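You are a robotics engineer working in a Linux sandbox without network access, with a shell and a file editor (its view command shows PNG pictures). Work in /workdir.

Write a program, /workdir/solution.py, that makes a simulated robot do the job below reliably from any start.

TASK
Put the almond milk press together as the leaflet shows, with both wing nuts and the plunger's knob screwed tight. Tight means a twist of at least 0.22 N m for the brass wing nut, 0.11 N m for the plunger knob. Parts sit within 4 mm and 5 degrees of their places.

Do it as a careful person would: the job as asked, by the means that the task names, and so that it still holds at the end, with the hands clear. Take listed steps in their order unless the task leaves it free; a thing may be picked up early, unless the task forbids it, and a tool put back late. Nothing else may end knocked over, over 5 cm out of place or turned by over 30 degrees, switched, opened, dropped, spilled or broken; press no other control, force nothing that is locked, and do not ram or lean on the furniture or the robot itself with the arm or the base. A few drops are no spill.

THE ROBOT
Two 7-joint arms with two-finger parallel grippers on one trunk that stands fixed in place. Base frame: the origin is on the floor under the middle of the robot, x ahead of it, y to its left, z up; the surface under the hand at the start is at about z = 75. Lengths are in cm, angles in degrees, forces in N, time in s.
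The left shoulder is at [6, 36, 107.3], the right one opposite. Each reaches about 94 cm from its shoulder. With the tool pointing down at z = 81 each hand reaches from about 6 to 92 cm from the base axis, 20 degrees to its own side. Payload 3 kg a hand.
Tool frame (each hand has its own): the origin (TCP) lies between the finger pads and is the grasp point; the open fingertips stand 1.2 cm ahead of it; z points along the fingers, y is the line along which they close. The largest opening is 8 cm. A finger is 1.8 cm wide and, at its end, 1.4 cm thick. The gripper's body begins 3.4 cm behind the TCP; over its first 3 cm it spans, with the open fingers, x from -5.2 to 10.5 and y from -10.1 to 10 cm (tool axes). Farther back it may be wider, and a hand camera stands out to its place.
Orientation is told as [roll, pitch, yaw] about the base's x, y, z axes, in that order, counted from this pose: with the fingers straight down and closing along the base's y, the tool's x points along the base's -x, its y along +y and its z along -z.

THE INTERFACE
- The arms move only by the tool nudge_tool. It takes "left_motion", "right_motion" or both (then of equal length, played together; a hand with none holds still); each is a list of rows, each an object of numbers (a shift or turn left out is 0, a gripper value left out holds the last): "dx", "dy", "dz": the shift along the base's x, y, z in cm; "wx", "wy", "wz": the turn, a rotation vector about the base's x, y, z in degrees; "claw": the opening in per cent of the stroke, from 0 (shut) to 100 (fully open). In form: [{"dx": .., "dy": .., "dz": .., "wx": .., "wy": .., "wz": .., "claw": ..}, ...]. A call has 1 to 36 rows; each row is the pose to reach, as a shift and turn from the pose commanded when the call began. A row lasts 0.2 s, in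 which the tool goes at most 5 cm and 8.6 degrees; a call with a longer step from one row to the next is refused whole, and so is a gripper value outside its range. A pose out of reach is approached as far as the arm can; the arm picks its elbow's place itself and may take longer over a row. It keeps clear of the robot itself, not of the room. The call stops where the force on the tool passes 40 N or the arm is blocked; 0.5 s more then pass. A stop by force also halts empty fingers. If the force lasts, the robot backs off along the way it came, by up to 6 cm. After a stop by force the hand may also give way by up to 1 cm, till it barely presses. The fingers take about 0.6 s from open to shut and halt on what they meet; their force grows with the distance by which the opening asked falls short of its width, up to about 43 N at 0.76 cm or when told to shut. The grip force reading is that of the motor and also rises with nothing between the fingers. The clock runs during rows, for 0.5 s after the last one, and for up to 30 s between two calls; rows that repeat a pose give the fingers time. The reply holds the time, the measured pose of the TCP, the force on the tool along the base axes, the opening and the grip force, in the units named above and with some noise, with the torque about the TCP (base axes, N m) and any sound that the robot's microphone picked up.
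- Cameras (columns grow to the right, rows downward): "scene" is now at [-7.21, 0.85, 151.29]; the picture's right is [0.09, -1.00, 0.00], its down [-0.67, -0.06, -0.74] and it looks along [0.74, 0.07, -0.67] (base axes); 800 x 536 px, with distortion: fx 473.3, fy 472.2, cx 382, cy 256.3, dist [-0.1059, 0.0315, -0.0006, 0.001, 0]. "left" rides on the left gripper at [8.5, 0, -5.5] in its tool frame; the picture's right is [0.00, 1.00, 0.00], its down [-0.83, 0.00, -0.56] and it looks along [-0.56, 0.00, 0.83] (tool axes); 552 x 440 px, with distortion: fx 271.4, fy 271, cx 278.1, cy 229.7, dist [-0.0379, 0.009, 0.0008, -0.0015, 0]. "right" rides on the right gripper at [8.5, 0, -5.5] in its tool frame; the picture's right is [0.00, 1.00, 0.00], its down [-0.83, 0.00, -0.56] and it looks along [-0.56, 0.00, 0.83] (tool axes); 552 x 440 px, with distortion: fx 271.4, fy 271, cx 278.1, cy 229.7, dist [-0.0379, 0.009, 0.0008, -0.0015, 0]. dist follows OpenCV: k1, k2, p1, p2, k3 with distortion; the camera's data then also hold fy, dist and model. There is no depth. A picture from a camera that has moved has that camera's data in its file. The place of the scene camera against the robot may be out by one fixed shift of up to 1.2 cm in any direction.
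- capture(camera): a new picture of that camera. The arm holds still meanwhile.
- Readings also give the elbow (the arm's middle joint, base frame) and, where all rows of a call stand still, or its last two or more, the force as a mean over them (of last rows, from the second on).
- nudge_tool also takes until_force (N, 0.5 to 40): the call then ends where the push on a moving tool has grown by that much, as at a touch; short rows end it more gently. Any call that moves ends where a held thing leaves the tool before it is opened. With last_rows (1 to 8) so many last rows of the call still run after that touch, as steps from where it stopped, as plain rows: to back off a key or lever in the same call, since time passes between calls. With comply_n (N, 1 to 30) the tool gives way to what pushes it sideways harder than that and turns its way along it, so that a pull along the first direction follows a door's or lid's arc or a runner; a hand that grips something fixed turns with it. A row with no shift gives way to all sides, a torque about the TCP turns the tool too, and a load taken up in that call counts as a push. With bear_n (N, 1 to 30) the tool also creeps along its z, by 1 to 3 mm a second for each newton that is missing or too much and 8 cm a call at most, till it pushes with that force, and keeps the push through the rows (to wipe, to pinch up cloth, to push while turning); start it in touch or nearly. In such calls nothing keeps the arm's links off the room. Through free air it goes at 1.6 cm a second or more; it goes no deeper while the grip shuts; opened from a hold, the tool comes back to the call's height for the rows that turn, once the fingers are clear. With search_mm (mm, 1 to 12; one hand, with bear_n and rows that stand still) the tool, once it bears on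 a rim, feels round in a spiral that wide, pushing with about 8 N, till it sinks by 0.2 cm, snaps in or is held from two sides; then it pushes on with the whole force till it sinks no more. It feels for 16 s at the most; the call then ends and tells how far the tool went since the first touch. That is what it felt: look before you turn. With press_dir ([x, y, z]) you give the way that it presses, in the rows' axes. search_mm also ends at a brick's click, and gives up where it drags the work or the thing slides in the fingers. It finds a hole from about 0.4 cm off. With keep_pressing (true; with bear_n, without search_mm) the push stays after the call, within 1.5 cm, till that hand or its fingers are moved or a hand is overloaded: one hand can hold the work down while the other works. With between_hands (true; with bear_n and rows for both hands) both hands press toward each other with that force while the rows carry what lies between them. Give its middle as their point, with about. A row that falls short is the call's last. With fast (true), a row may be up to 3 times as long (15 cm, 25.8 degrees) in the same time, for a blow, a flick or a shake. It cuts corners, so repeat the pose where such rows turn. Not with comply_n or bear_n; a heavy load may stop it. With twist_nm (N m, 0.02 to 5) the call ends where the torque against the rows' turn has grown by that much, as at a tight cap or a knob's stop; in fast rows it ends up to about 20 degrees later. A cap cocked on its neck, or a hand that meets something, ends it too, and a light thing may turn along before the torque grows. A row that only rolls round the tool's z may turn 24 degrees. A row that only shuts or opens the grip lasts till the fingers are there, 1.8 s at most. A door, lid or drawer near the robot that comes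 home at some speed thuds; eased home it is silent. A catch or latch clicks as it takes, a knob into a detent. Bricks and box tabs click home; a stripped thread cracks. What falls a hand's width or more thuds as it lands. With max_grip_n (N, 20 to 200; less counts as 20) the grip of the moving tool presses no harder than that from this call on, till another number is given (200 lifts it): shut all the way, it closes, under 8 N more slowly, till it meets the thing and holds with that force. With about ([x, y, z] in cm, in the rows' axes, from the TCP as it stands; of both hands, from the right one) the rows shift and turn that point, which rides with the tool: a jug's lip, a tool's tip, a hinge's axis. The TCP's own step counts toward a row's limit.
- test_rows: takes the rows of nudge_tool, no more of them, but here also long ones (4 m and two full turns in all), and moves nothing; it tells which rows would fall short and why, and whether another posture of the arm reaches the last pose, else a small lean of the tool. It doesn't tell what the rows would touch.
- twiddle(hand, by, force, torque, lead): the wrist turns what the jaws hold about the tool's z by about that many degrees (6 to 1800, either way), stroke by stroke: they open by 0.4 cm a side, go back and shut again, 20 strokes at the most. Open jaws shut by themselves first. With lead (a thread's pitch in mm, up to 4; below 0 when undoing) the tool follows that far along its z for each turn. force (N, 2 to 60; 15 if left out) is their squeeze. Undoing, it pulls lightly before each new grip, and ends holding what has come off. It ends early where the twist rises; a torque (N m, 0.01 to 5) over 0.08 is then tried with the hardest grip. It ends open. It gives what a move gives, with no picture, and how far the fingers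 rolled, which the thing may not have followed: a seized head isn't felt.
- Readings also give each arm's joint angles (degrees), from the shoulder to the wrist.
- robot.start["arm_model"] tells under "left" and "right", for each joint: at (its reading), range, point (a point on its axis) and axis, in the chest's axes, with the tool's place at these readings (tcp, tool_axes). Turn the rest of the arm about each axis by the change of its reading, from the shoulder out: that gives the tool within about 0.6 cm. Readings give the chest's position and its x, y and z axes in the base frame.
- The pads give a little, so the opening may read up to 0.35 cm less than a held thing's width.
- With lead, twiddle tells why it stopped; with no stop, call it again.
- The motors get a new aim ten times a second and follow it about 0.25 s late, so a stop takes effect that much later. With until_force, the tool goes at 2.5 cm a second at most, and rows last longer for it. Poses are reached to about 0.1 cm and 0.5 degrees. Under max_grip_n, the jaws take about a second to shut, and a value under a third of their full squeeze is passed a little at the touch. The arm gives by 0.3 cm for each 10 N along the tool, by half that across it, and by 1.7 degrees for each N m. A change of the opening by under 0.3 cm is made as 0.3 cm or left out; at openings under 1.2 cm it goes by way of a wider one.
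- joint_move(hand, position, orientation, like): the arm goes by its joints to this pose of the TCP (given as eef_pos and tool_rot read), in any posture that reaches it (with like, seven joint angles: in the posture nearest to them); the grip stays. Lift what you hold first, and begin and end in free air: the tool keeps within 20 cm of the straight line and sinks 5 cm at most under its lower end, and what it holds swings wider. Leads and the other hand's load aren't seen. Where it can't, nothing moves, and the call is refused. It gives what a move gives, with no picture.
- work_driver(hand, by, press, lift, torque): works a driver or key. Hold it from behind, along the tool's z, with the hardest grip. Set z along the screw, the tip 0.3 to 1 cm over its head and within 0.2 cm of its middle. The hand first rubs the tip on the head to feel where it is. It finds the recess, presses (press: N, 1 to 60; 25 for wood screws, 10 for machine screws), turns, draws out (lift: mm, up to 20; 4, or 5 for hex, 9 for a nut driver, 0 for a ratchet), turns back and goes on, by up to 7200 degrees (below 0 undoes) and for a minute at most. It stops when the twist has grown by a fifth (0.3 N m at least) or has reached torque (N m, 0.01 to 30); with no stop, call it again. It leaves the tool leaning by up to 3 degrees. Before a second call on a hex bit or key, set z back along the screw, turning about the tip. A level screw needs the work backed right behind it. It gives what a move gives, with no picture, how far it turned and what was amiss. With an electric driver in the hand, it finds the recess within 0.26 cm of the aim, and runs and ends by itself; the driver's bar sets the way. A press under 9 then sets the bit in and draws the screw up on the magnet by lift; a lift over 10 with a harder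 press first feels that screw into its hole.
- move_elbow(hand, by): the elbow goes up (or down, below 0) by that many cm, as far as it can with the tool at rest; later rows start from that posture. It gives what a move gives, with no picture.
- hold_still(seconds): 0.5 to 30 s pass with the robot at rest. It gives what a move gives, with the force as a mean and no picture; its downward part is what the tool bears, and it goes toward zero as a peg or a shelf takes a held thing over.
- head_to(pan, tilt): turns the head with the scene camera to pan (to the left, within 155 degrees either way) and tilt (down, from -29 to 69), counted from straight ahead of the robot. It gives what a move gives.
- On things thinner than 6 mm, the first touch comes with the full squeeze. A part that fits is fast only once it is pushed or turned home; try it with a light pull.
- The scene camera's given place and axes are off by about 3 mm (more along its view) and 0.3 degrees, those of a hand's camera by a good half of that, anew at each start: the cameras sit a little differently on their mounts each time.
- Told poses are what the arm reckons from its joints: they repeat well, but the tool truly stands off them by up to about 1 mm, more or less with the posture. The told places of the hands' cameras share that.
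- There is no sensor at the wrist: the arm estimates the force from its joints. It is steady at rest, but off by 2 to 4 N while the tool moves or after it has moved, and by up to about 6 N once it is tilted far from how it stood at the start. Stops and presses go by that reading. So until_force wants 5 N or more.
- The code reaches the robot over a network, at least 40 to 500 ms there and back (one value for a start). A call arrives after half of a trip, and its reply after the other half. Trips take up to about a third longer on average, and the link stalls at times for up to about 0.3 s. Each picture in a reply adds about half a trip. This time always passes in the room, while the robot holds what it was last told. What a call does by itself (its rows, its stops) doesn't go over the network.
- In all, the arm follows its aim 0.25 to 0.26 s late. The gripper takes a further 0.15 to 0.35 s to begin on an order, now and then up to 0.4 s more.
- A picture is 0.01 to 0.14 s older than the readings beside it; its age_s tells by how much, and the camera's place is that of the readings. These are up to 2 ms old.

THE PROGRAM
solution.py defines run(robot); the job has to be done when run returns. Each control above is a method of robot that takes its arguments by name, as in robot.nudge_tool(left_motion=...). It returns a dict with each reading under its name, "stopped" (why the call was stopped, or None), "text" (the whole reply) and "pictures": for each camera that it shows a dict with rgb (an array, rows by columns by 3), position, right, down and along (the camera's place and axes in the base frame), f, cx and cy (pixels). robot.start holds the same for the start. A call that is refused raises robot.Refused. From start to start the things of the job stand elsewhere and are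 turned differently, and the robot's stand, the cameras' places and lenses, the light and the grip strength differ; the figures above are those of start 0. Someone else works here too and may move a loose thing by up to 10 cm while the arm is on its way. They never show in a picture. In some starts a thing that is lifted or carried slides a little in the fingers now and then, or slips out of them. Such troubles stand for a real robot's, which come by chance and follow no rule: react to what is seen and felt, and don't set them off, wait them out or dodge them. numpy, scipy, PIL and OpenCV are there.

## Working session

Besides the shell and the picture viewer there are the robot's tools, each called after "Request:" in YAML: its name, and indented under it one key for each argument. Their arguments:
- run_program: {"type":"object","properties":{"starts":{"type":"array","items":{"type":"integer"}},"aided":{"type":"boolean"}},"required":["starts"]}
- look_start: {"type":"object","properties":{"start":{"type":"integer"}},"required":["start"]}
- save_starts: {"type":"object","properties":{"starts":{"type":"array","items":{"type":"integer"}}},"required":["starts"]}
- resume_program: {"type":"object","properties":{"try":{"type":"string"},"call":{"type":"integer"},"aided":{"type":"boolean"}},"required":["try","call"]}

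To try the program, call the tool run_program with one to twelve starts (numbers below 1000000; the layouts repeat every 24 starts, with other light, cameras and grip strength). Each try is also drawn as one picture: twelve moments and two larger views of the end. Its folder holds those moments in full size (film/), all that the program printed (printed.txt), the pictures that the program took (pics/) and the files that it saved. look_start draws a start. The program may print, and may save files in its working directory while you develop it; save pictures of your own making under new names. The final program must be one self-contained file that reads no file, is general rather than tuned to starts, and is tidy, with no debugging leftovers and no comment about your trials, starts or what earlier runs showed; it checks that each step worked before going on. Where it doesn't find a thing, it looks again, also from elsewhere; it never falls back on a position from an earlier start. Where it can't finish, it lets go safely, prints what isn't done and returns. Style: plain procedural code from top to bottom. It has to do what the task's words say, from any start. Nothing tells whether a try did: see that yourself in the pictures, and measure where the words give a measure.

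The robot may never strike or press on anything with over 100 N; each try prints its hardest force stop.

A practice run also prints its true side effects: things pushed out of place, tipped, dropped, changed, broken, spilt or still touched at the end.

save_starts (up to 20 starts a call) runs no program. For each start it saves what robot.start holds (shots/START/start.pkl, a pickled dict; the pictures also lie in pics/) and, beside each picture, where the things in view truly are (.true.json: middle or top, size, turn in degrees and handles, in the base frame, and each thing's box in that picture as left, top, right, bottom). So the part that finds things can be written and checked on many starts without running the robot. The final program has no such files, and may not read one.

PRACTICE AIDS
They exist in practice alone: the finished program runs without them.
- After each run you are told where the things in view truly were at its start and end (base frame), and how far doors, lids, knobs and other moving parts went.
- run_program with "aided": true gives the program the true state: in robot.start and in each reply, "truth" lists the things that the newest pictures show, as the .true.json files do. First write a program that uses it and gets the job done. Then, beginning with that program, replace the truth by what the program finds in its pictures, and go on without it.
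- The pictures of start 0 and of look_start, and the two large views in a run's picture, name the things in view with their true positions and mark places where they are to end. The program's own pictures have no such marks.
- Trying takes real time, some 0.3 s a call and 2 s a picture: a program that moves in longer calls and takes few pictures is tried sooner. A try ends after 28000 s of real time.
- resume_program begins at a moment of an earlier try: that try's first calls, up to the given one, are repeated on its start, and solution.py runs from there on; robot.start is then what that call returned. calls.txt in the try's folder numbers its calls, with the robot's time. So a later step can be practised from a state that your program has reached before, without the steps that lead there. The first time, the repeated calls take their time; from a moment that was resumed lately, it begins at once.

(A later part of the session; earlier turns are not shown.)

```bash
cd /workdir && cat src/00_head.py src/10_shapes.py src/20_fit.py
```

```text
"""Puts the almond milk press together.

Each part is found in the pictures by fitting a model of its edges, is carried by a grasp that was
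checked for reach and clearance, and is looked at again in its place. Lengths are in cm, angles in
degrees, and a pose is a 4 x 4 matrix in the base frame.
"""
import itertools

import cv2
import numpy as np
from scipy.spatial.transform import Rotation

HANDS = ("left", "right")
X, Y, Z = np.eye(3)


# ---------------------------------------------------------------- poses

def pose_at(place=(0, 0, 0), axes=np.eye(3)):
    pose = np.eye(4)
    pose[:3, :3], pose[:3, 3] = axes, place
    return pose


def shift(x=0.0, y=0.0, z=0.0):
    return pose_at((x, y, z))


def turn(axis, angle=1.0):
    """A turn by angle about a unit axis, or by a rotation vector alone."""
    return pose_at(axes=cv2.Rodrigues(np.radians(angle) * np.asarray(axis, float))[0])


def inverse(pose):
    return np.linalg.inv(pose)


def apply(pose, points):
    return np.asarray(points, float) @ pose[:3, :3].T + pose[:3, 3]


def unit(vectors):
    return vectors / np.maximum(np.linalg.norm(vectors, axis=-1, keepdims=True), 1e-9)


def turn_between(a, b):
    """The rotation vector, in base axes, that leads from pose a to pose b."""
    return Rotation.from_matrix(b[:3, :3] @ a[:3, :3].T).as_rotvec(degrees=True)


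def angle_between(u, v):
    return float(np.degrees(np.arccos(np.clip(unit(u) @ unit(v), -1, 1))))


def tilt_of(pose):
    return angle_between(pose[:3, 2], Z)


def heading_of(vector):
    return float(np.degrees(np.arctan2(vector[1], vector[0])))


def turned_about(pose, rotation, point):
    """The pose after a turn (in base axes) about a point."""
    return pose_at(point) @ rotation @ pose_at(-np.asarray(point, float)) @ pose


def aligning(u, v):
    """The smallest turn that brings direction u onto direction v."""
    axis = np.cross(u, v)
    return turn(unit(axis) if np.linalg.norm(axis) > 1e-6 else X, angle_between(u, v))


# ---------------------------------------------------------------- shapes of the parts

FIELD_STEP = 0.04


def outline_field(outline):
    """The signed distance from a flat outline, as a table."""
    corner = outline.min(0) - 1.5
    width, height = np.ceil((outline.max(0) + 1.5 - corner) / FIELD_STEP).astype(int)
    mask = np.zeros((height, width), np.uint8)
    cv2.fillPoly(mask, [np.round((outline - corner) / FIELD_STEP * 16).astype(np.int32)], 1, shift=4)
    outside = cv2.distanceTransform(1 - mask, cv2.DIST_L2, 5)
    inside = cv2.distanceTransform(mask, cv2.DIST_L2, 5)
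    return dict(corner=corner, field=(outside - inside + mask) * FIELD_STEP)


def outline_sides(outline):
    """Each side of an anticlockwise outline: its ends, its outward normal and the normal before it."""
    ends = np.roll(outline, -1, 0)
    along = unit(ends - outline)
    normals = np.c_[along[:, 1], -along[:, 0]]
    return zip(outline, ends, normals, np.roll(normals, 1, 0))


def spread(a, b, step):
    count = max(1, int(round(np.linalg.norm(np.subtract(b, a)) / step)))
    return a + np.subtract(b, a) * ((np.arange(count) + 0.5) / count)[:, None]


def edge_rows(points, tangents, normals_a, normals_b, sharp):
    """Edge samples: place, direction, the normals of the faces that meet, and whether it is a crease."""
    columns = np.broadcast_arrays(points, tangents, normals_a, normals_b)
    return np.c_[np.concatenate(columns, -1).reshape(-1, 12), np.full(columns[0].size // 3, float(sharp))]


def lathed(profile, step, frame=np.eye(4)):
    """A body of revolution from its anticlockwise (radius, height) profile."""
    profile = np.array(profile, float)

    def swept(flat, angles):
        flat = np.reshape(flat, (-1, 1, 2))
        return np.stack(np.broadcast_arrays(flat[..., 0] * np.cos(angles), flat[..., 0] * np.sin(angles),
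                                            flat[..., 1]), -1)

    edges, meridians = [], np.radians(np.arange(0, 360, 10))
    for a, b, normal, before in outline_sides(profile):
        if a[0] > 0:
            around = np.linspace(0, 2 * np.pi, max(12, int(2 * np.pi * a[0] / step)), endpoint=False)
            edges.append(edge_rows(swept(a, around), swept((1, 0), around + np.pi / 2), swept(normal, around),
                                   swept(before, around), normal @ before < 0.6))
        if normal[0] > 0.1:
            edges.append(edge_rows(swept(spread(a, b, step), meridians), swept(unit(b - a), meridians),
                                   swept(normal, meridians - np.pi / 36), swept(normal, meridians + np.pi / 36), False))
    across_axis = np.where(profile[:, :1] == 0, profile - (1, 0), profile)
    return dict(outline_field(across_axis), frame=frame, thickness=None, edges=np.vstack(edges))


def slab(outline, thickness, step, frame=np.eye(4)):
    """An anticlockwise outline in the xy plane, drawn up along z."""
    outline, edges = np.array(outline, float), []
    for a, b, normal, before in outline_sides(outline):
        for height, face in ((0, -Z), (thickness, Z)):
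            edges.append(edge_rows(spread(np.r_[a, height], np.r_[b, height], step), unit(np.r_[b - a, 0]),
                                   np.r_[normal, 0], face, True))
        edges.append(edge_rows(spread(np.r_[a, 0], np.r_[a, thickness], step), Z, np.r_[normal, 0],
                               np.r_[before, 0], normal @ before < 0.6))
    return dict(outline_field(outline), frame=frame, thickness=thickness, edges=np.vstack(edges))


def rectangle(length, width, bevel=0.0):
    x, y = length / 2, width / 2
    if not bevel:
        return [(x, -y), (x, y), (-x, y), (-x, -y)]
    half = [(x - bevel, -y), (x - 0.3 * bevel, 0.3 * bevel - y), (x, bevel - y),
            (x, y - bevel), (x - 0.3 * bevel, y - 0.3 * bevel), (x - bevel, y)]
    return half + [(-u, -v) for u, v in half]


def hole_rim(x, height, radius, face):
    outward = circle(1, 0, 14)
    return edge_rows((x, 0, height) + radius * outward, np.cross(Z, outward), face, face, True)


def shape(solids, marks=(), colour=None, core=()):
    """Joins solids, and edges that are only drawn on them, into a part that shows its colour at the core points."""
    edges = list(marks)
    for solid in solids:
        rows = solid["edges"].copy()
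        rows[:, :12] = (rows[:, :12].reshape(-1, 3) @ solid["frame"][:3, :3].T).reshape(-1, 12)
        rows[:, :3] += solid["frame"][:3, 3]
        edges.append(rows)
    edges = np.vstack(edges)
    middle = (edges[:, :3].min(0) + edges[:, :3].max(0)) / 2
    return dict(solids=solids, edges=edges, colour=colour, core=np.reshape(core, (-1, 3)).astype(float), middle=middle,
                radius=np.linalg.norm(edges[:, :3] - middle, axis=1).max())


def lattice(xs, ys, zs):
    return np.array(list(itertools.product(xs, ys, zs)), float)


def circle(radius, height, count=8):
    around = np.arange(count) * 2 * np.pi / count
    return np.c_[radius * np.cos(around), radius * np.sin(around), np.full(count, height)]


def distance_to(kind, pose, points):
    """The signed distance of points from a part."""
    nearest = np.inf
    for solid in SHAPES[kind]["solids"]:
        local = apply(inverse(pose @ solid["frame"]), points)
        round_body = solid["thickness"] is None
        flat = np.stack([np.hypot(local[..., 0], local[..., 1]), local[..., 2]], -1) if round_body else local[..., :2]
        cell = (flat - solid["corner"]) / FIELD_STEP
        within = np.clip(cell, 0, np.array(solid["field"].shape[::-1]) - 1)
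        index = (within + 0.5).astype(int)
        gap = solid["field"][index[..., 1], index[..., 0]]
        beyond = np.abs(cell - within) * FIELD_STEP
        gap = np.where(beyond.any(-1), np.hypot(beyond.max(-1) + gap, beyond.min(-1)), gap)
        if not round_body:
            over = np.abs(local[..., 2] - solid["thickness"] / 2) - solid["thickness"] / 2
            gap = np.where((gap > 0) & (over > 0), np.hypot(gap, over), np.maximum(gap, over))
        nearest = np.minimum(nearest, gap)
    return nearest


# Each part's frame has its origin under its middle and z up as it is built in. x runs along the
# line of the posts, the stand's bar, the crossbar and the wings.
POST_X = 7.8
BASE_TOP = 2.2
POST_TOP = 18.0
BOARD_TOP = 1.0
POST = [(0, BASE_TOP), (0.4, BASE_TOP), (0.4, POST_TOP - 0.3), (0.28, POST_TOP), (0, POST_TOP)]
RING = [(5.36 + 0.21 * np.cos(angle), BASE_TOP + 0.1 + 0.21 * np.sin(angle)) for angle in np.arange(8) * np.pi / 4]
WING = [(0.7, 0.38), (1.68, 0.7), (1.85, 1.65), (1.78, 1.95), (1.58, 2.1), (1.02, 2.1), (0.7, 1.1)]
WING_FRAME = turn(X, 90) @ shift(z=-0.19)

SHAPES = dict(
    base=shape([slab(rectangle(19.9, 13.4), 1.85, 0.9, shift(z=0.12)), lathed(RING, 0.7),
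                lathed(POST, 0.7, shift(POST_X)), lathed(POST, 0.7, shift(-POST_X))],
               colour="beech", core=lattice((-8.8, -6.2, 6.2, 8.8), (-5.5, -3.8, 3.8, 5.5), (1.9,))),
    bowl=shape([lathed([(0, 0), (4.9, 0), (5.62, 4.4), (5.44, 4.5), (4.78, 0.22), (0, 0.22)], 0.6)]),
    stand=shape([lathed([(3.15, 0), (4.53, 0), (4.53, 1.97), (4.2, 2), (3.98, 1.76), (3.98, 1.2), (3.15, 1.16)], 0.6),
                 slab(rectangle(6.25, 0.8), 1.16, 0.4)], colour="pale", core=circle(3.9, 1.1)),
    disc=shape([lathed([(0, 0), (3.87, 0.04), (3.88, 0.18), (0.67, 0.2), (0.67, 1.45), (0.5, 1.6), (0, 1.6)], 0.3)],
               colour="pale", core=np.r_[circle(3.4, 0.1), circle(1.2, 0.1, 4)]),
    cylinder=shape([lathed([(3.58, 0), (3.85, 0), (3.85, 6.8), (3.9, 7.4), (3.58, 7.4)], 0.5)]),
    plunger=shape([lathed([(0, 0), (3.51, 0), (3.52, 2.1), (0.5, 2.1), (0.5, 15.1), (0.4, 15.2), (0.4, 16.5),
                           (0.28, 16.75), (0, 16.75)], 0.5)], colour="pale", core=circle(2.6, 1.5)),
    sleeve=shape([lathed([(0.44, 0), (0.85, 0), (0.86, 12.8), (0.44, 12.75)], 0.35)],
                 colour="black", core=lattice((0,), (0,), np.linspace(0.8, 12, 8))),
    crossbar=shape([slab(rectangle(19.6, 3.58, 0.7), 1.56, 0.6)],
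                   [hole_rim(x, height, radius, face) for x, radius in ((-POST_X, 0.45), (0, 0.56), (POST_X, 0.45))
                    for height, face in ((0, -Z), (1.56, Z))],
                   colour="walnut", core=lattice((-8.8, -5.5, -2, 2, 5.5, 8.8), (-1, 1), (0.8,))),
    nut=shape([lathed([(0.42, 0), (0.8, 0), (0.8, 1.1), (0.42, 1.1)], 0.15),
               slab(WING, 0.38, 0.15, WING_FRAME), slab(WING, 0.38, 0.15, turn(Z, 180) @ WING_FRAME)],
              colour="brass", core=np.r_[circle(0.55, 0.3, 4), lattice((-1.35, 1.35), (0,), (0.9, 1.35, 1.8))]),
    knob=shape([lathed([(0, 0), (1.05, 0), (1.05, 1.3), (1.95, 1.65), (1.97, 3), (1.75, 3.3), (1, 3.53), (0, 3.6)], 0.25)],
               colour="walnut", core=np.r_[circle(1.4, 2.4, 6), circle(0.5, 0.5, 3), circle(0.5, 3.1, 3)]),
    board=shape([slab(rectangle(28, 29), 0.85, 1.0)],
                colour="bamboo", core=lattice((-13, -4, 4, 13), (-13.5, -4, 4, 13.5), (0.9,))),
)

# The range of each colour in log red/green, log green/blue and log brightness against the picture's.
COLOURS = dict(beech=((0.21, 0.28), (0.24, 0.42), (-0.8, 0.2)), bamboo=((0.13, 0.195), (0.24, 0.44), (-0.9, 0.3)),
               walnut=((0.24, 0.42), (0.1, 0.28), (-1.8, -0.55)), brass=((0.08, 0.55), (0.55, 9), (-2, 1)),
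               black=((-0.05, 0.16), (-0.08, 0.22), (-9, -1.05)), pale=((-0.04, 0.06), (-0.05, 0.1), (-1, 1)))


# ---------------------------------------------------------------- fitting shapes to pictures

def to_pixels(view, points):
    local = apply(view["inverse"], points)
    flat = local[..., :2] / np.maximum(local[..., 2:], 0.1)
    x, y = np.moveaxis(np.clip(flat, -1.6, 1.6), -1, 0)
    k1, k2, p1, p2, k3 = view["dist"]
    r2 = x * x + y * y
    scale = 1 + r2 * (k1 + r2 * (k2 + r2 * k3))
    return np.stack([x * scale + 2 * p1 * x * y + p2 * (r2 + 2 * x * x),
                     y * scale + 2 * p2 * x * y + p1 * (r2 + 2 * y * y)], -1) * view["focal"] + view["centre"]


def to_level(view, pixels, height):
    """Where the rays through pixels meet a level plane."""
    flat = (np.asarray(pixels, float).reshape(-1, 1, 2) - view["centre"]) / view["focal"]
    flat = cv2.undistortPoints(flat, np.eye(3), view["dist"])[:, 0]
    rays = np.c_[flat, np.ones(len(flat))] @ view["pose"][:3, :3].T
    eye = view["pose"][:3, 3]
    return eye + rays * ((height - eye[2]) / np.minimum(rays[:, 2], -1e-3))[:, None]


def sample(image, pixels):
    flat = np.reshape(pixels, (-1, pixels.shape[-2], 2)).astype(np.float32)
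    values = cv2.remap(image, flat, None, cv2.INTER_LINEAR, borderMode=cv2.BORDER_REPLICATE)
    return values.reshape(pixels.shape[:-1] + image.shape[2:])


def colour_cast(rgb):
    """The colour that grey things have in a picture."""
    pixels, cast = rgb[::3, ::3].reshape(-1, 3) + 1.0, np.ones(3)
    pixels = pixels[(pixels[:, 1] > np.percentile(pixels[:, 1], 40)) & (pixels.max(1) < 250)]
    for share in (70, 50, 35):
        saturation = (pixels / cast).max(1) / (pixels / cast).min(1)
        greys = pixels[saturation <= np.percentile(saturation, share)]
        cast = np.median(greys / greys[:, 1:2], 0)
    return cast


def make_view(picture, pose, cast=1.0):
    """A picture with its camera; its tones are the brightness and two colour differences."""
    smooth = cv2.GaussianBlur(((picture["rgb"] + 1.0) / cast).astype(np.float32), (0, 0), 0.6)
    red, green, blue = np.moveaxis(smooth / np.float32(np.percentile(smooth[..., 1], 75)), -1, 0)
    tones = np.dstack([(red + green + blue) / 3, red - blue, 1.5 * (red - green)])
    hues = np.log(np.dstack([red / green, green / blue, green]))
    height, width = red.shape
    free = np.zeros((height, width), np.float32)
    free[3:-3, 3:-3] = 1
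    return dict(rgb=picture["rgb"], tones=tones, hues=hues, free=free, pose=pose, inverse=inverse(pose),
                focal=np.array([picture["f"], picture.get("fy", picture["f"])]),
                centre=np.array([picture["cx"], picture["cy"]]), dist=np.array(picture.get("dist", np.zeros(5)), float))


def hidden_by(kind, pose, points, eye):
    """Which points a part hides from the eye."""
    middle, radius = apply(pose, SHAPES[kind]["middle"]), SHAPES[kind]["radius"]
    rays = unit(eye - points)
    nearest = np.sum((middle - points) * rays, 1)
    half = np.sqrt(np.maximum(radius ** 2 - np.sum((middle - points) ** 2, 1) + nearest ** 2, 0))
    travelled, end = np.maximum(nearest - half, 0.12), nearest + half
    hidden = np.zeros(len(points), bool)
    going = np.flatnonzero((half > 0) & (travelled < end))
    while len(going):
        gap = distance_to(kind, pose, points[going] + rays[going] * travelled[going, None])
        hidden[going] = gap < -0.03
        travelled[going] += np.maximum(gap, 0.1)
        going = going[~hidden[going] & (travelled[going] < end[going])]
    return hidden


def facing_edges(kind, pose, eye):
    """The creases and outlines of a part that face the eye."""
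    edges = SHAPES[kind]["edges"]
    toward = apply(inverse(pose), eye) - edges[:, :3]
    front_a, front_b = np.sum(edges[:, 6:9] * toward, 1) > 0, np.sum(edges[:, 9:12] * toward, 1) > 0
    return edges[(front_a != front_b) | (front_a & (edges[:, 12] > 0))]


def seen_edges(kind, pose, view, others=(), masked=True):
    """The edge samples that a view shows, given the other parts about."""
    eye = view["pose"][:3, 3]
    edges = facing_edges(kind, pose, eye)
    if masked and len(edges):
        edges = edges[sample(view["free"], to_pixels(view, apply(pose, edges[:, :3]))) > 0.99]
    for other, other_pose in [(kind, pose), *others]:
        lifted = apply(pose, edges[:, :3] + 0.04 * (edges[:, 6:9] + edges[:, 9:12]))
        edges = edges[~hidden_by(other, other_pose, lifted, eye)]
    return edges


def edge_pixels(view, pose, edges):
    """The pixels of edge samples, and the picture's directions along and across them."""
    pixels = to_pixels(view, apply(pose, edges[:, :3]))
    along = unit(to_pixels(view, apply(pose, edges[:, :3] + 0.02 * edges[:, 3:6])) - pixels)
    return pixels, along, along[:, ::-1] * (1, -1)


def nearest_edges(view, pixels, along, across, reach):
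    """For each sample, how far across it the picture's edge lies, and how strong that is."""
    steps = np.arange(-np.ceil(reach) - 1, np.ceil(reach) + 1.1, 0.5)
    line = pixels[:, None] + across[:, None] * steps[:, None]
    tones = sum(sample(view["tones"], line + side * along[:, None]) for side in (-1.2, 0, 1.2)) / 3
    slope = np.linalg.norm(tones[:, 2:] - tones[:, :-2], axis=-1)
    before, here, after = slope[:, :-2], slope[:, 1:-1], slope[:, 2:]
    steps = steps[2:-2]
    merit = np.sqrt(here) * np.exp(-0.5 * (steps / (0.7 * reach)) ** 2) * ((here >= before) & (here > after))
    best = np.arange(len(pixels)), merit.argmax(1)
    bend = np.maximum(2 * here[best] - before[best] - after[best], 1e-6)
    offset = steps[best[1]] + np.clip(0.25 * (after[best] - before[best]) / bend, -0.25, 0.25)
    return offset, here[best] * (merit[best] > 0)


def edge_support(view, pose, edges):
    """From 0 to 1 for each sample: whether the picture has an edge there that runs the same way."""
    pixels, along, across = edge_pixels(view, pose, edges)
    offset, strength = nearest_edges(view, pixels, along, across, 1.5)
    found = pixels + offset[:, None] * across
    lengthwise = np.linalg.norm(sample(view["tones"], found + along) - sample(view["tones"], found - along), axis=-1) / 2
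    clean = np.maximum(strength - 1.5 * lengthwise, 0)
    return clean ** 2 / (clean ** 2 + 0.02 ** 2) * np.exp(-0.5 * (offset / 0.9) ** 2)


def fit(kind, pose, views, others=(), reaches=(6, 4, 2.5, 2, 1.5), slack=(2, 2, 2, 20, 20, 20), anchor=None):
    """Moves a pose until the part's edges lie on those of the pictures; gives the pose and a score from 0 to 1.

    slack tells how far the part is expected to lie from the anchor, along and about the base's axes.
    """
    anchor = pose if anchor is None else anchor
    middle = SHAPES[kind]["middle"]
    stiffness = 1 / (np.array(slack, float) * np.r_[np.ones(3), np.full(3, np.pi / 180)]) ** 2
    for number, reach in enumerate(np.repeat(reaches, 2)):
        if number % 4 == 0:
            seen = [(view, seen_edges(kind, pose, view, others)) for view in views]
            seen = [(view, edges) for view, edges in seen if len(edges) >= 8]
        if not seen:
            return pose, 0.0
        pivot = apply(pose, middle)
        normal = np.diag(stiffness)
        pull = stiffness * np.r_[apply(anchor, middle) - pivot, np.radians(turn_between(pose, anchor))]
        for view, edges in seen:
            pixels, along, across = edge_pixels(view, pose, edges)
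            offset, strength = nearest_edges(view, pixels, along, across, reach)
            points = apply(pose, edges[:, :3])
            by_shift = np.sum((to_pixels(view, points + 0.01 * np.eye(3)[:, None]) - pixels) * across, -1).T / 0.01
            rows = np.c_[by_shift, np.cross(points - pivot, by_shift)]
            weight = strength / (strength + 0.04) / (1 + (offset / (0.35 * reach)) ** 2) ** 2 / reach
            normal = normal + rows.T @ (rows * weight[:, None])
            pull = pull + rows.T @ (weight * offset)
        step = np.linalg.solve(normal, pull)
        pose = shift(*step[:3]) @ turned_about(pose, turn(np.degrees(step[3:])), pivot)
    return pose, float(np.concatenate([edge_support(view, pose, edges) for view, edges in seen]).mean())


def colour_match(hues, colour):
    low, high = np.array(COLOURS[colour], np.float32).T
    outside = np.maximum(np.maximum(low - hues, hues - high), 0) / np.float32([0.03, 0.06, 0.25])
    return np.exp(-np.sum(outside ** 2, -1))


def colour_score(kind, pose, views, others=()):
    """From 0 to 1: whether the views show the part's colour where it would be."""
    matches = []
    for view in views if SHAPES[kind]["colour"] else ():
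        points = apply(pose, SHAPES[kind]["core"])
        pixels = to_pixels(view, points)
        seen = sample(view["free"], pixels) > 0.99
        for other, other_pose in others:
            seen &= ~hidden_by(other, other_pose, points, view["pose"][:3, 3])
        matches.extend(colour_match(sample(view["hues"], pixels), SHAPES[kind]["colour"])[seen])
    return float(np.mean(matches)) if matches else 1.0
```

```bash
cd /workdir && cat src/30_arm.py src/40_robot.py src/45_find.py src/50_plan.py
```

```text
# ---------------------------------------------------------------- the arm and the hand

DOWN = np.diag([-1.0, 1.0, -1.0, 1.0])
SIDE = dict(left=1, right=-1)
UPPER_ARM, FOREARM, WRIST_OFFSET, WRIST_TO_TCP = 32.66, 39.28, 8.8, 20.7
FULL_OPENING = 8.0


def balls(xs, ys, zs, radius):
    return np.array([(x, y, z, radius) for x in xs for y in ys for z in zs], float)


FINGER = np.vstack([balls((-0.6, 0, 0.6), (0.3, 1.1), (-0.3, 0.3, 0.9), 0.3), balls((-0.5, 0.5), (1.45,), (-1.4,), 0.5),
                    balls((-0.3, 0.3), (1.7,), (-2.6,), 0.8)])
HAND_BODY = np.vstack([balls((-1.1, 1.1), np.linspace(-9.3, 9.3, 14), (-4.3,), 0.9),
                       balls((0,), np.linspace(-8.2, 8.2, 10), (-6.2, -9), 2.1),
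                       balls((-4.8, -3.3), (-1.3, 0, 1.3), (-4.95, -6.3, -7.7), 0.5),
                       balls((9.1,), (0,), (-6.4,), 2.1), balls((4, 6), (0,), (-8.5,), 1.0),
                       balls((-2.2, 2.2), (-2.2, 2.2), (-12.5,), 1.7), balls((0,), (-7, 7), (-13,), 2.3),
                       balls((0,), (0,), (-15, -19, -23, -27), 4.7)])


def hand_balls(opening):
    """The hand as balls (x, y, z, radius) in the tool's frame."""
    finger = FINGER + (0, opening / 2, 0, 0)
    return np.vstack([finger, finger * (1, -1, 1, 1), HAND_BODY])


def posture(hand, poses):
    """How the arm stands, elbow up, for each of some tool poses."""
    shoulder = np.array([6, 36 * SIDE[hand], 107.3])
    pointing = poses[:, :3, 2]
    hub = poses[:, :3, 3] - WRIST_TO_TCP * pointing

    def square_to(vectors, axes):
        return unit(vectors - axes * np.sum(vectors * axes, 1, keepdims=True))

    def signed_angle(a, b, axes):
        return np.degrees(np.arctan2(np.sum(np.cross(a, b) * axes, 1), np.sum(a * b, 1)))

    outward = square_to(hub - shoulder + 20 * Z, pointing)
    for _ in range(8):
        wrist = hub - WRIST_OFFSET * outward
        span = np.linalg.norm(wrist - shoulder, axis=1, keepdims=True)
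        ahead = (wrist - shoulder) / span
        above = square_to(Z, ahead)
        cosine = np.clip((UPPER_ARM ** 2 + span ** 2 - FOREARM ** 2) / (2 * UPPER_ARM * span), -1, 1)
        elbow = shoulder + UPPER_ARM * (cosine * ahead + np.sqrt(1 - cosine ** 2) * above)
        hinge = np.cross(above, ahead)
        forearm = unit(unit(wrist - elbow) + 0.215 * np.cross(hinge, unit(wrist - elbow)))
        # With the wrist nearly straight the elbow gives way, and the wrist keeps to the arm's plane.
        across = forearm - pointing * np.sum(forearm * pointing, 1, keepdims=True)
        straight = np.maximum(0.45 - np.linalg.norm(across, axis=1, keepdims=True), 0)
        outward = unit(outward + 2 * unit(across + 2 * straight * np.cross(pointing, hinge)))
    bend_axis = np.cross(outward, pointing)
    roll = SIDE[hand] * signed_angle(-poses[:, :3, 0], outward, pointing)
    return dict(span=span[:, 0], wrist=wrist, forearm=forearm, inward=-SIDE[hand] * bend_axis,
                swing=signed_angle(hinge, bend_axis, forearm), bend=signed_angle(forearm, pointing, bend_axis),
                roll=(roll + 225) % 360 - 225)


def strain(hand, poses):
    """0 where the arm is at ease, 1 and more where it is out of reach or at a joint's limit."""
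    arm = posture(hand, poses)
    return np.max([0 * arm["span"], (arm["span"] - 65) / 6.2, (34 - arm["span"]) / 8, (30 - arm["bend"]) / 35,
                   (arm["bend"] - 135) / 25, (np.abs(arm["swing"]) - 70) / 45, (np.abs(arm["roll"] + 45) - 110) / 40], 0)


def arm_balls(hand, poses, opening):
    """The centres of the balls of hand, wrist and forearm for each pose, and their radii."""
    arm, local = posture(hand, poses), hand_balls(opening)
    links = np.array([(0, 0, 5.8), (0, 4, 5.8), (0, 8, 5.6), (8, 8, 5), (16, 6, 5.5), (24, 0, 6.5)])
    centres = (arm["wrist"][:, None] - links[:, :1] * arm["forearm"][:, None] + links[:, 1:2] * arm["inward"][:, None])
    return np.concatenate([carried(poses, local[:, :3]), centres], 1), np.r_[local[:, 3], links[:, 2]]


def carried(poses, points):
    return points @ poses[:, :3, :3].transpose(0, 2, 1) + poses[:, None, :3, 3]


# ---------------------------------------------------------------- driving the robot

CAMERA_MOUNT = shift(8.5, 0, -5.5) @ turn(Y, -34.24) @ turn(Z, 90)
PAD_EDGES = [((0.96, 4.15, 0.91), (0.96, 4.8, 0.91)), ((0.96, 4.883, 0.8), (0.96, 4.883, -0.35)),
             ((0.76, 4.8, -0.556), (-0.54, 4.8, -0.556)), ((-0.49, 4.15, -0.725), (-0.49, 4.65, -0.725))]
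SHAPES["pads"] = dict(shape([], [edge_rows(spread(np.multiply(a, mirror), np.multiply(b, mirror), 0.07),
                                           unit(np.subtract(b, a) * mirror), X, X, True)
                                 for a, b in PAD_EDGES for mirror in ((1, 1, 1), (1, -1, 1))]),
                      middle=CAMERA_MOUNT[:3, 3], radius=0)

# The latest readings, and what has been measured about the cameras and the pose readings.
READING = {}
CAMERA_FIX = {}
COLOUR_CAST = {}
READING_BIAS = {}


def command(robot, name, **arguments):
    reply = getattr(robot, name)(**arguments)
    READING.update(reply)
    return reply


def read_pose(hand):
    axes = Rotation.from_euler("xyz", READING[hand + "_tool_rot"], degrees=True).as_matrix()
    return pose_at(READING[hand + "_eef_pos"], axes) @ DOWN


def offset_between(a, b):
    return np.r_[b[:3, 3] - a[:3, 3], turn_between(a, b)]


def offset_by(pose, offset):
    return shift(*offset[:3]) @ turned_about(pose, turn(offset[3:]), pose[:3, 3])


def tool_pose(hand):
    """The tool's pose in the frame that the hand's camera reports in."""
    return offset_by(read_pose(hand), np.mean(READING_BIAS[hand][-6:], 0))


def opening_of(hand):
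    return READING[hand + "_grip_width"]


def camera_pose(picture):
    axes = np.array([picture["right"], picture["down"], picture["along"]], float).T
    return pose_at(picture["position"], Rotation.from_matrix(axes).as_matrix())


def calibrate_hand_camera(hand, picture):
    """Finds how the camera sits on its mount from where it sees the open fingers' pads."""
    view = make_view(picture, CAMERA_MOUNT)
    tries = [fit("pads", pose_at(start), [view], slack=(0.3, 0.3, 0.3, 0.17, 0.17, 0.17), anchor=np.eye(4))
             for start in 0.2 * np.r_[np.eye(3), -np.eye(3)]]
    pads, score = max(tries, key=lambda result: result[1])
    CAMERA_FIX[hand] = inverse(pads) @ CAMERA_MOUNT
    COLOUR_CAST[hand] = colour_cast(picture["rgb"])
    return score


def hand_view(hand, picture, opening):
    tool = camera_pose(picture) @ inverse(CAMERA_MOUNT)
    view = dict(make_view(picture, tool @ CAMERA_FIX[hand], COLOUR_CAST[hand]), tool=tool)
    pad = itertools.product((-0.95, 0.95), (-0.05, 1.5), (-0.65, 1.25))
    stem = itertools.product((-1.1, 1.1), (0.6, 2.6), (-3.4, -2.0))
    neck = itertools.product((-1.0, 1.0), (0.8, 1.5), (-0.6,))
    for block in (np.array(list(pad)), np.array([*stem, *neck])):
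        for side in (1, -1):
            corners = to_pixels(view, apply(tool, (block + (0, opening / 2, 0)) * (1, side, 1)))
            cv2.fillConvexPoly(view["free"], cv2.convexHull(corners.astype(np.int32)), 0)
    view["free"] = cv2.erode(view["free"], np.ones((3, 3), np.uint8))
    return view


def look(robot, hand):
    picture = robot.capture(camera=hand)["pictures"][hand]
    view = hand_view(hand, picture, opening_of(hand))
    READING_BIAS[hand].append(offset_between(read_pose(hand), view["tool"]))
    return view


def line_between(a, b, step=3.0, turn_step=7.0, wind=0):
    """Poses from a (left out) to b; wind adds whole turns about the tool's z."""
    swing = aligning(a[:3, 2], b[:3, 2])
    roll = turn_between(np.eye(4), inverse(swing @ a) @ b)[2] + 360 * wind
    swing = turn_between(np.eye(4), swing)
    travel = b[:3, 3] - a[:3, 3]
    count = int(np.ceil(max(np.linalg.norm(travel) / step, np.hypot(np.linalg.norm(swing), roll) / turn_step, 1)))
    return [pose_at(a[:3, 3] + part * travel, (turn(swing, part) @ a @ turn(Z, roll * part))[:3, :3])
            for part in np.arange(1, count + 1) / count]


def rows_for(start, poses, opening=None):
    rows = [dict(zip(("dx", "dy", "dz", "wx", "wy", "wz"), map(float, offset_between(start, pose)))) for pose in poses]
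    if opening is not None:
        rows = [dict(row, claw=float(np.clip(100 * opening / FULL_OPENING, 0, 100))) for row in rows]
    return rows


def follow(robot, hand, poses, opening=None, **options):
    """Plays a path; gives the reason if it was stopped."""
    start = tool_pose(hand)
    for first in range(0, len(poses), 22):
        piece = poses[first:first + 22]
        stopped = command(robot, "nudge_tool", **{hand + "_motion": rows_for(start, piece, opening)}, **options)["stopped"]
        if stopped:
            return stopped
        start = piece[-1]
    return None


def move(robot, hand, target, step=3.0, opening=None, **options):
    return follow(robot, hand, line_between(tool_pose(hand), target, step), opening, **options)


def set_jaws(robot, hand, opening, **options):
    command(robot, "nudge_tool", **{hand + "_motion": rows_for(np.eye(4), [np.eye(4)] * 2, opening)}, **options)
    return opening_of(hand)


# ---------------------------------------------------------------- finding things on the table

TABLE = 75.0
EDGE_WAYS = 8

# The pose of each thing that has been found, by name; a name begins with the thing's kind.
WORLD = {}

# How each kind may lie: its tilts about its own x, and the turn after which it looks the same.
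AS_LAID_OUT = dict(board=[(0, 90)], base=[(0, 180)], crossbar=[(0, 180)], nut=[(90, 360), (122, 360)],
                   knob=[(0, 0), (180, 0), (105, 360)])
AS_FALLEN = dict(bowl=[(180, 0)], stand=[(180, 0)], disc=[(158, 360)], cylinder=[(180, 0), (90, 360)],
                 plunger=[(104, 360)], sleeve=[(90, 180)], crossbar=[(90, 180)], nut=[(0, 180), (180, 180)])


def kind_of(name):
    return name.split()[0]


def middle_of(name):
    return apply(WORLD[name], SHAPES[kind_of(name)]["middle"])


def things_near(point, reach, skip=()):
    return [(kind_of(name), pose) for name, pose in WORLD.items() if name not in skip and kind_of(name) != "board"
            and np.linalg.norm(middle_of(name) - point) < reach + SHAPES[kind_of(name)]["radius"]]


def level_at(points):
    """The height of the table, or of a board on it, under points."""
    level = np.full(np.shape(points)[:-1], TABLE)
    for name in WORLD:
        if kind_of(name) == "board":
            level[distance_to("board", WORLD[name], np.array(points) * (1, 1, 0) + (0, 0, TABLE + 0.5)) < 0] += BOARD_TOP
    return np.minimum(level, TABLE + BOARD_TOP)


def lying(kind, axes):
    """The pose with these axes in which a part rests on the plane z = 0, its middle over the origin."""
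    x, y, _ = apply(axes, SHAPES[kind]["middle"])
    return shift(-x, -y, -apply(axes, SHAPES[kind]["edges"][:, :3])[:, 2].min()) @ axes


def resting_poses(kind, fallen):
    step = min(20, 65 / SHAPES[kind]["radius"])
    ways = AS_LAID_OUT.get(kind, [(0, 0)]) + (AS_FALLEN.get(kind, []) if fallen else [])
    poses = [lying(kind, turn(Z, heading) @ turn(X, tilt))
             for tilt, period in ways for heading in np.arange(0, max(period, 1), step)]
    if kind == "plunger":
        poses += [shift(z=-0.1) @ lying(kind, turn(Z, heading) @ turn(X, 9)) for heading in range(0, 360, 45)]
    return poses


def search_maps(view):
    """Pictures without distortion: one of the edges for each way they may run, one for each colour, and the mask."""
    if "maps" not in view:
        by_x, by_y = (cv2.Sobel(view["tones"], -1, *order, scale=0.125) for order in ((1, 0), (0, 1)))
        doubled = np.sum(by_x ** 2 - by_y ** 2 + 2j * by_x * by_y, -1)
        edges = doubled / (np.sum(by_x ** 2 + by_y ** 2, -1) + 0.03 ** 2)
        maps = []
        for way in range(EDGE_WAYS):
            along = np.real(edges * np.exp(-2j * np.pi * way / EDGE_WAYS)).astype(np.float32)
            along = cv2.GaussianBlur(cv2.dilate(np.maximum(2 * along - np.abs(edges), 0), np.ones((3, 3))), (0, 0), 0.8)
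            maps.append(along - 0.6 * cv2.GaussianBlur(along, (0, 0), 6))
        maps += [colour_match(view["hues"], colour) for colour in COLOURS] + [1]
        lens = np.diag(np.r_[view["focal"], 1]) + np.outer(np.r_[view["centre"], 0], Z)
        table = cv2.initUndistortRectifyMap(lens, view["dist"], None, lens, view["free"].shape[::-1], cv2.CV_32FC1)
        view["maps"] = np.array([cv2.remap(np.float32(layer * view["free"]), *table, cv2.INTER_LINEAR) for layer in maps])
        view["maps"][:, [0, -1]] = view["maps"][:, :, [0, -1]] = 0
    return view["maps"]


def read_maps(view, places, points, layers):
    """What the maps hold at points set off from each of some places, and whether the view shows them."""
    maps = search_maps(view)
    local = np.float32(apply(view["inverse"], places))[:, None] + np.float32(points @ view["pose"][:3, :3])
    pixels = local[..., :2] / np.maximum(local[..., 2:], 1) * np.float32(view["focal"]) + np.float32(view["centre"] + 0.5)
    columns, rows = (np.clip(pixels[..., axis], 0, maps.shape[2 - axis] - 1).astype(int) for axis in (0, 1))
    return maps[layers, rows, columns], maps[-1, rows, columns]


def views_of(point, views, count):
    """The nearest views that have a point in their picture."""
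    showing = [view for view in views if np.all(np.abs(to_pixels(view, point) / view["centre"] - 1) < 0.97)]
    return sorted(showing, key=lambda view: np.linalg.norm(view["pose"][:3, 3] - point))[:count]


def colour_at(kind, places, points, views):
    layer = EDGE_WAYS + list(COLOURS).index(SHAPES[kind]["colour"])
    match, seen = np.sum([read_maps(view, places, points, layer) for view in views], (0, 3))
    return match / (seen + 0.3)


def edges_at(kind, places, pose, views):
    match = seen = 0
    placed = pose_at(places.mean(0)) @ pose
    for view in views:
        edges = seen_edges(kind, placed, view, masked=False)
        edges = edges[np.linspace(0, len(edges) - 1, 70).astype(int)]
        across = edge_pixels(view, placed, edges)[2]
        ways = np.round(np.arctan2(across[:, 1], across[:, 0]) / np.pi * EDGE_WAYS).astype(int) % EDGE_WAYS
        match, seen = np.sum(read_maps(view, places, apply(pose, edges[:, :3]), ways), 2) + (match + 0 * places[:, 0],
                                                                                              seen + 0 * places[:, 0])
    return match / (seen + 20)


def likely_poses(kind, views, area, fallen, count):
    """Tries the part at every place of an area (two corners) in every way it may lie; gives the best few poses."""
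    form, poses, found = SHAPES[kind], resting_poses(kind, fallen), []
    step, side = (0.7, 14) if kind == "board" else (0.4, 12)
    for x, y in itertools.product(*(np.arange(low, high, side) for low, high in zip(*area))):
        places = lattice(np.arange(x, min(x + side, area[1][0]), step), np.arange(y, min(y + side, area[1][1]), step), (0,))
        places[:, 2] = TABLE if kind in ("board", "base") else level_at(places)
        near = views_of(places.mean(0), views, 4)
        if near and form["colour"] and kind not in ("board", "base"):
            middles = np.unique(np.round([apply(pose, form["core"].mean(0)) * (0, 0, 1) for pose in poses]), axis=0)
            places = places[np.max([colour_at(kind, places, middle[None], near) for middle in middles], 0) > 0.15]
        for pose in poses if near and len(places) else ():
            colour = colour_at(kind, places, apply(pose, form["core"]), near) if form["colour"] else np.ones(len(places))
            coloured = colour > max(0.3, 0.7 * colour.max())
            if coloured.any():
                scores = edges_at(kind, places[coloured], pose, near) * colour[coloured]
                found += [(scores[index], pose_at(places[coloured][index]) @ pose) for index in np.argsort(-scores)[:12]]
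    best = []
    for _, pose in sorted(found, key=lambda entry: -entry[0]):
        middle = apply(pose, form["middle"])
        alike = [other for other in best if np.linalg.norm(apply(other, form["middle"]) - middle) < 0.6 * form["radius"]]
        if len(best) < count and len(alike) < 3 and all(np.linalg.norm(turn_between(other, pose)) > 25 for other in alike):
            best.append(pose)
    return best


def judged_fit(name, pose, views, **options):
    """Fits a thing with the others in the way; gives its pose and a score for its edges and colour."""
    kind = kind_of(name)
    others = things_near(apply(pose, SHAPES[kind]["middle"]), 15, [name])
    pose, score = fit(kind, pose, views, others, **options)
    return pose, score * min(1.0, 0.2 + colour_score(kind, pose, views, others))


def stands_free(name, pose):
    """Whether a thing at this pose would be clear of all others."""
    points = apply(pose, SHAPES[kind_of(name)]["edges"][::5, :3])
    return all(np.mean(distance_to(kind, other, points) < 0.2) < 0.12
               for kind, other in [(kind_of(key), WORLD[key]) for key in WORLD if key != name]
               if (kind == "board") == (kind_of(name) == "board"))


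def find(name, views, area, fallen=False):
    """The best pose for a thing in an area, and its score."""
    kind, results = kind_of(name), [(None, 0.0)]
    slack = (2, 2, 0.02, 0.1, 0.1, 10) if kind in ("board", "base") else (1, 1, 0.15, 3, 3, 20)
    for pose in likely_poses(kind, views, area, fallen, 9):
        near = views_of(apply(pose, SHAPES[kind]["middle"]), views, 4)
        for heading in range(0, 180, 30) if kind == "stand" and stands_free(name, pose) else (0,):
            result = judged_fit(name, pose @ turn(Z, heading), near, reaches=(4, 2.5, 1.5), slack=slack)
            if stands_free(name, result[0]):
                results.append(result)
    return max(results, key=lambda result: result[1])


# ---------------------------------------------------------------- planning grasps and routes

SWEEP = (0, 1.2, 3, 5.5, 9, 13, 17)


def gaps_to_world(centres, radii, skip=()):
    """How far each ball is from the table and from all known things."""
    radii = np.broadcast_to(radii, centres.shape[:-1])
    gaps = centres[..., 2] - TABLE - radii
    for name, pose in WORLD.items():
        form = SHAPES[kind_of(name)]
        near = np.linalg.norm(centres - apply(pose, form["middle"]), axis=-1) - radii < form["radius"] + 3
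        if name not in skip and near.any():
            gaps[near] = np.minimum(gaps[near], distance_to(kind_of(name), pose, centres[near]) - radii[near])
    return gaps


def pose_costs(hand, poses, opening, rise, skip=()):
    """The cost of coming down to each tool pose from rise above it; infinite where it can't be done."""
    effort = np.maximum(strain(hand, poses), strain(hand, shift(z=rise) @ poses))
    local = hand_balls(opening)
    lowest = (poses[:, 2, :3] @ local[:, :3].T + poses[:, 2, 3:] - local[:, 3]).min(1)
    costs = np.full(len(poses), np.inf)
    able = np.flatnonzero((effort < 1) & (lowest > TABLE + 0.08))
    fingers = 2 * len(FINGER)
    room = np.full(len(poses), 3.0)
    for height in SWEEP:
        if len(able):
            gaps = gaps_to_world(*arm_balls(hand, shift(z=height) @ poses[able], opening), skip)
            room[able] = np.minimum(room[able], gaps[:, fingers:].min(1))
            able = able[(gaps[:, :fingers].min(1) > 0.08) & (room[able] > 0.3)]
    costs[able] = 2 * effort[able] ** 2 + 0.25 * (3 - room[able]) ** 2
    return costs


def grasps(point, closing, pointing, width, opening, leans, cost=0.0, depth=0.35):
    """Tool poses in a part's frame that have point between the pads, leaning about the closing line."""
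    found = []
    for side, lean in itertools.product((1, -1), leans):
        across, ahead = side * unit(np.array(closing, float)), unit(np.array(pointing, float))
        pose = pose_at(point, np.array([np.cross(across, ahead), across, ahead]).T) @ turn(Y, lean) @ shift(z=-depth)
        found.append(dict(pose=pose, width=width, opening=opening, lean=lean, cost=cost + (min(abs(lean), 45) / 25) ** 2))
    return found


LEANS = (0, -12, 12, -24, 24, -36, 36)
ANY_LEAN = range(-180, 180, 6)
GRASPS = dict(
    bowl=grasps((5.41, 0, 3.8), (1, 0, -0.144), (-0.144, 0, -1), 0.18, 2.4, LEANS),
    stand=grasps((0, 0, 1.15), Y, -Z, 0.8, 2.0, LEANS[:3]) + grasps((0, 0, 1.55), Y, -Z, 0.8, 2.0, LEANS[:5], 1),
    disc=grasps((0, 0, 1.3), Y, -Z, 1.3, 3.0, LEANS[:1]) + grasps((0, 0, 1.5), Y, -Z, 1.3, 3.0, LEANS[1:]),
    cylinder=grasps((3.76, 0, 6.65), X, -Z, 0.25, 2.4, LEANS),
    plunger=grasps((0, 0, 14.3), Y, -Z, 1.0, 3.0, LEANS + (-48, 48)),
    sleeve=grasps((0, 0, 11.95), Y, -Z, 1.7, 3.6, LEANS + (-48, 48)),
    crossbar=grasps((3.7, 0, 1.1), Y, -Z, 3.6, 5.4, LEANS[:1]) + grasps((3.7, 0, 1.3), Y, -Z, 3.6, 5.4, LEANS[1:]),
    nut=grasps((0, 0, 1.5), X, -Z, 3.7, 5.2, ANY_LEAN, depth=0.6),
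    knob=grasps((0, 0, 2.6), X, -Z, 4.0, 5.8, ANY_LEAN),
)
ANY_TURN = np.array([turn(Z, angle) for angle in range(0, 360, 15)])
HALF_TURN = ANY_TURN[::12]


def look_alikes(kind):
    """The turns that leave a part looking the same."""
    return HALF_TURN if kind in ("stand", "crossbar", "nut", "base") else ANY_TURN


def best_tool_poses(hand, name, pose, turns, options, rise):
    """For each grasp, the best tool pose on a part at pose (in any of the turns), and its cost."""
    before = WORLD.get(name)
    WORLD[name] = pose
    tools = np.array([pose @ turns @ grasp["pose"] for grasp in options])
    costs = pose_costs(hand, tools.reshape(-1, 4, 4), options[0]["opening"], rise).reshape(tools.shape[:2])
    WORLD[name] = before
    best = np.arange(len(options)), costs.argmin(1)
    return tools[best], costs[best]


def within_reach(hand, poses):
    """The poses, drawn toward the shoulder as far as the arm needs."""
    poses = np.array(poses)
    for _ in range(3):
        arm = posture(hand, poses)
        back = unit(((6, 36 * SIDE[hand], 0) - arm["wrist"]) * (1, 1, 0))
        poses[:, :3, 3] += back * np.maximum(arm["span"] - 71.3, 0)[:, None]
    return poses


def outline_points(kind):
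    edges = SHAPES[kind]["edges"]
    return edges[np.linspace(0, len(edges) - 1, 120).astype(int), :3]


def at_height(pose, height):
    return shift(z=height - pose[2, 3]) @ pose


def route(hand, start, goal, opening, load=None):
    """A path up from start, across and down to goal, with as much room as can be had.

    load is the name of a held part and its pose in the tool's frame.
    """
    cargo = apply(load[1], outline_points(kind_of(load[0]))) if load else np.zeros((0, 3))
    skip = [load[0]] if load else []
    points = np.vstack([hand_balls(opening)[:, :3], cargo])
    hang = max(pose[2, 3] - apply(pose, points)[:, 2].min() for pose in (start, goal))
    floor = max(start[2, 3], goal[2, 3])
    heights = sorted({max(floor, TABLE + height + hang) for height in (0, 10, 16, 21, 26, 31)})
    if np.linalg.norm(goal[:2, 3] - start[:2, 3]) > 12:
        heights = [height for height in heights if height - hang > TABLE + 20] + heights[::-1]
    best = (-np.inf, None)
    for back, height, wind in itertools.product((0, 12, 24), heights, (0, 1, -1)):
        corners = [start, at_height(start, height), at_height(goal, height), goal]
        if back:
            corners[2:2] = [shift(-back) @ corners[1], shift(-back) @ corners[2]]
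        legs = [line_between(a, b, wind=wind * (index == len(corners) // 2 - 1))
                for index, (a, b) in enumerate(zip(corners, corners[1:]))]
        path = within_reach(hand, [start] + sum(legs, []))
        if np.abs(np.diff(posture(hand, path)["roll"])).max() > 90:
            continue
        room = gaps_to_world(*arm_balls(hand, path, opening), skip).min(1)
        if load:
            room = np.minimum(room, gaps_to_world(carried(path, cargo), 0.0, skip).min(1))
        # Straight above its ends the path needs no more room than was asked of the ends themselves.
        aside = np.min([np.linalg.norm(path[:, :2, 3] - end[:2, 3], axis=1)
                        + [np.linalg.norm(turn_between(end, pose)) / 8 for pose in path] for end in (start, goal)], 0)
        spare = np.min(room - np.minimum(aside - 0.5, 2.5)) - 3 * max(0, strain(hand, path).max() - 1.1)
        if spare > best[0]:
            best = (spare, path[1:])
        if spare >= 0:
            break
    return best
```

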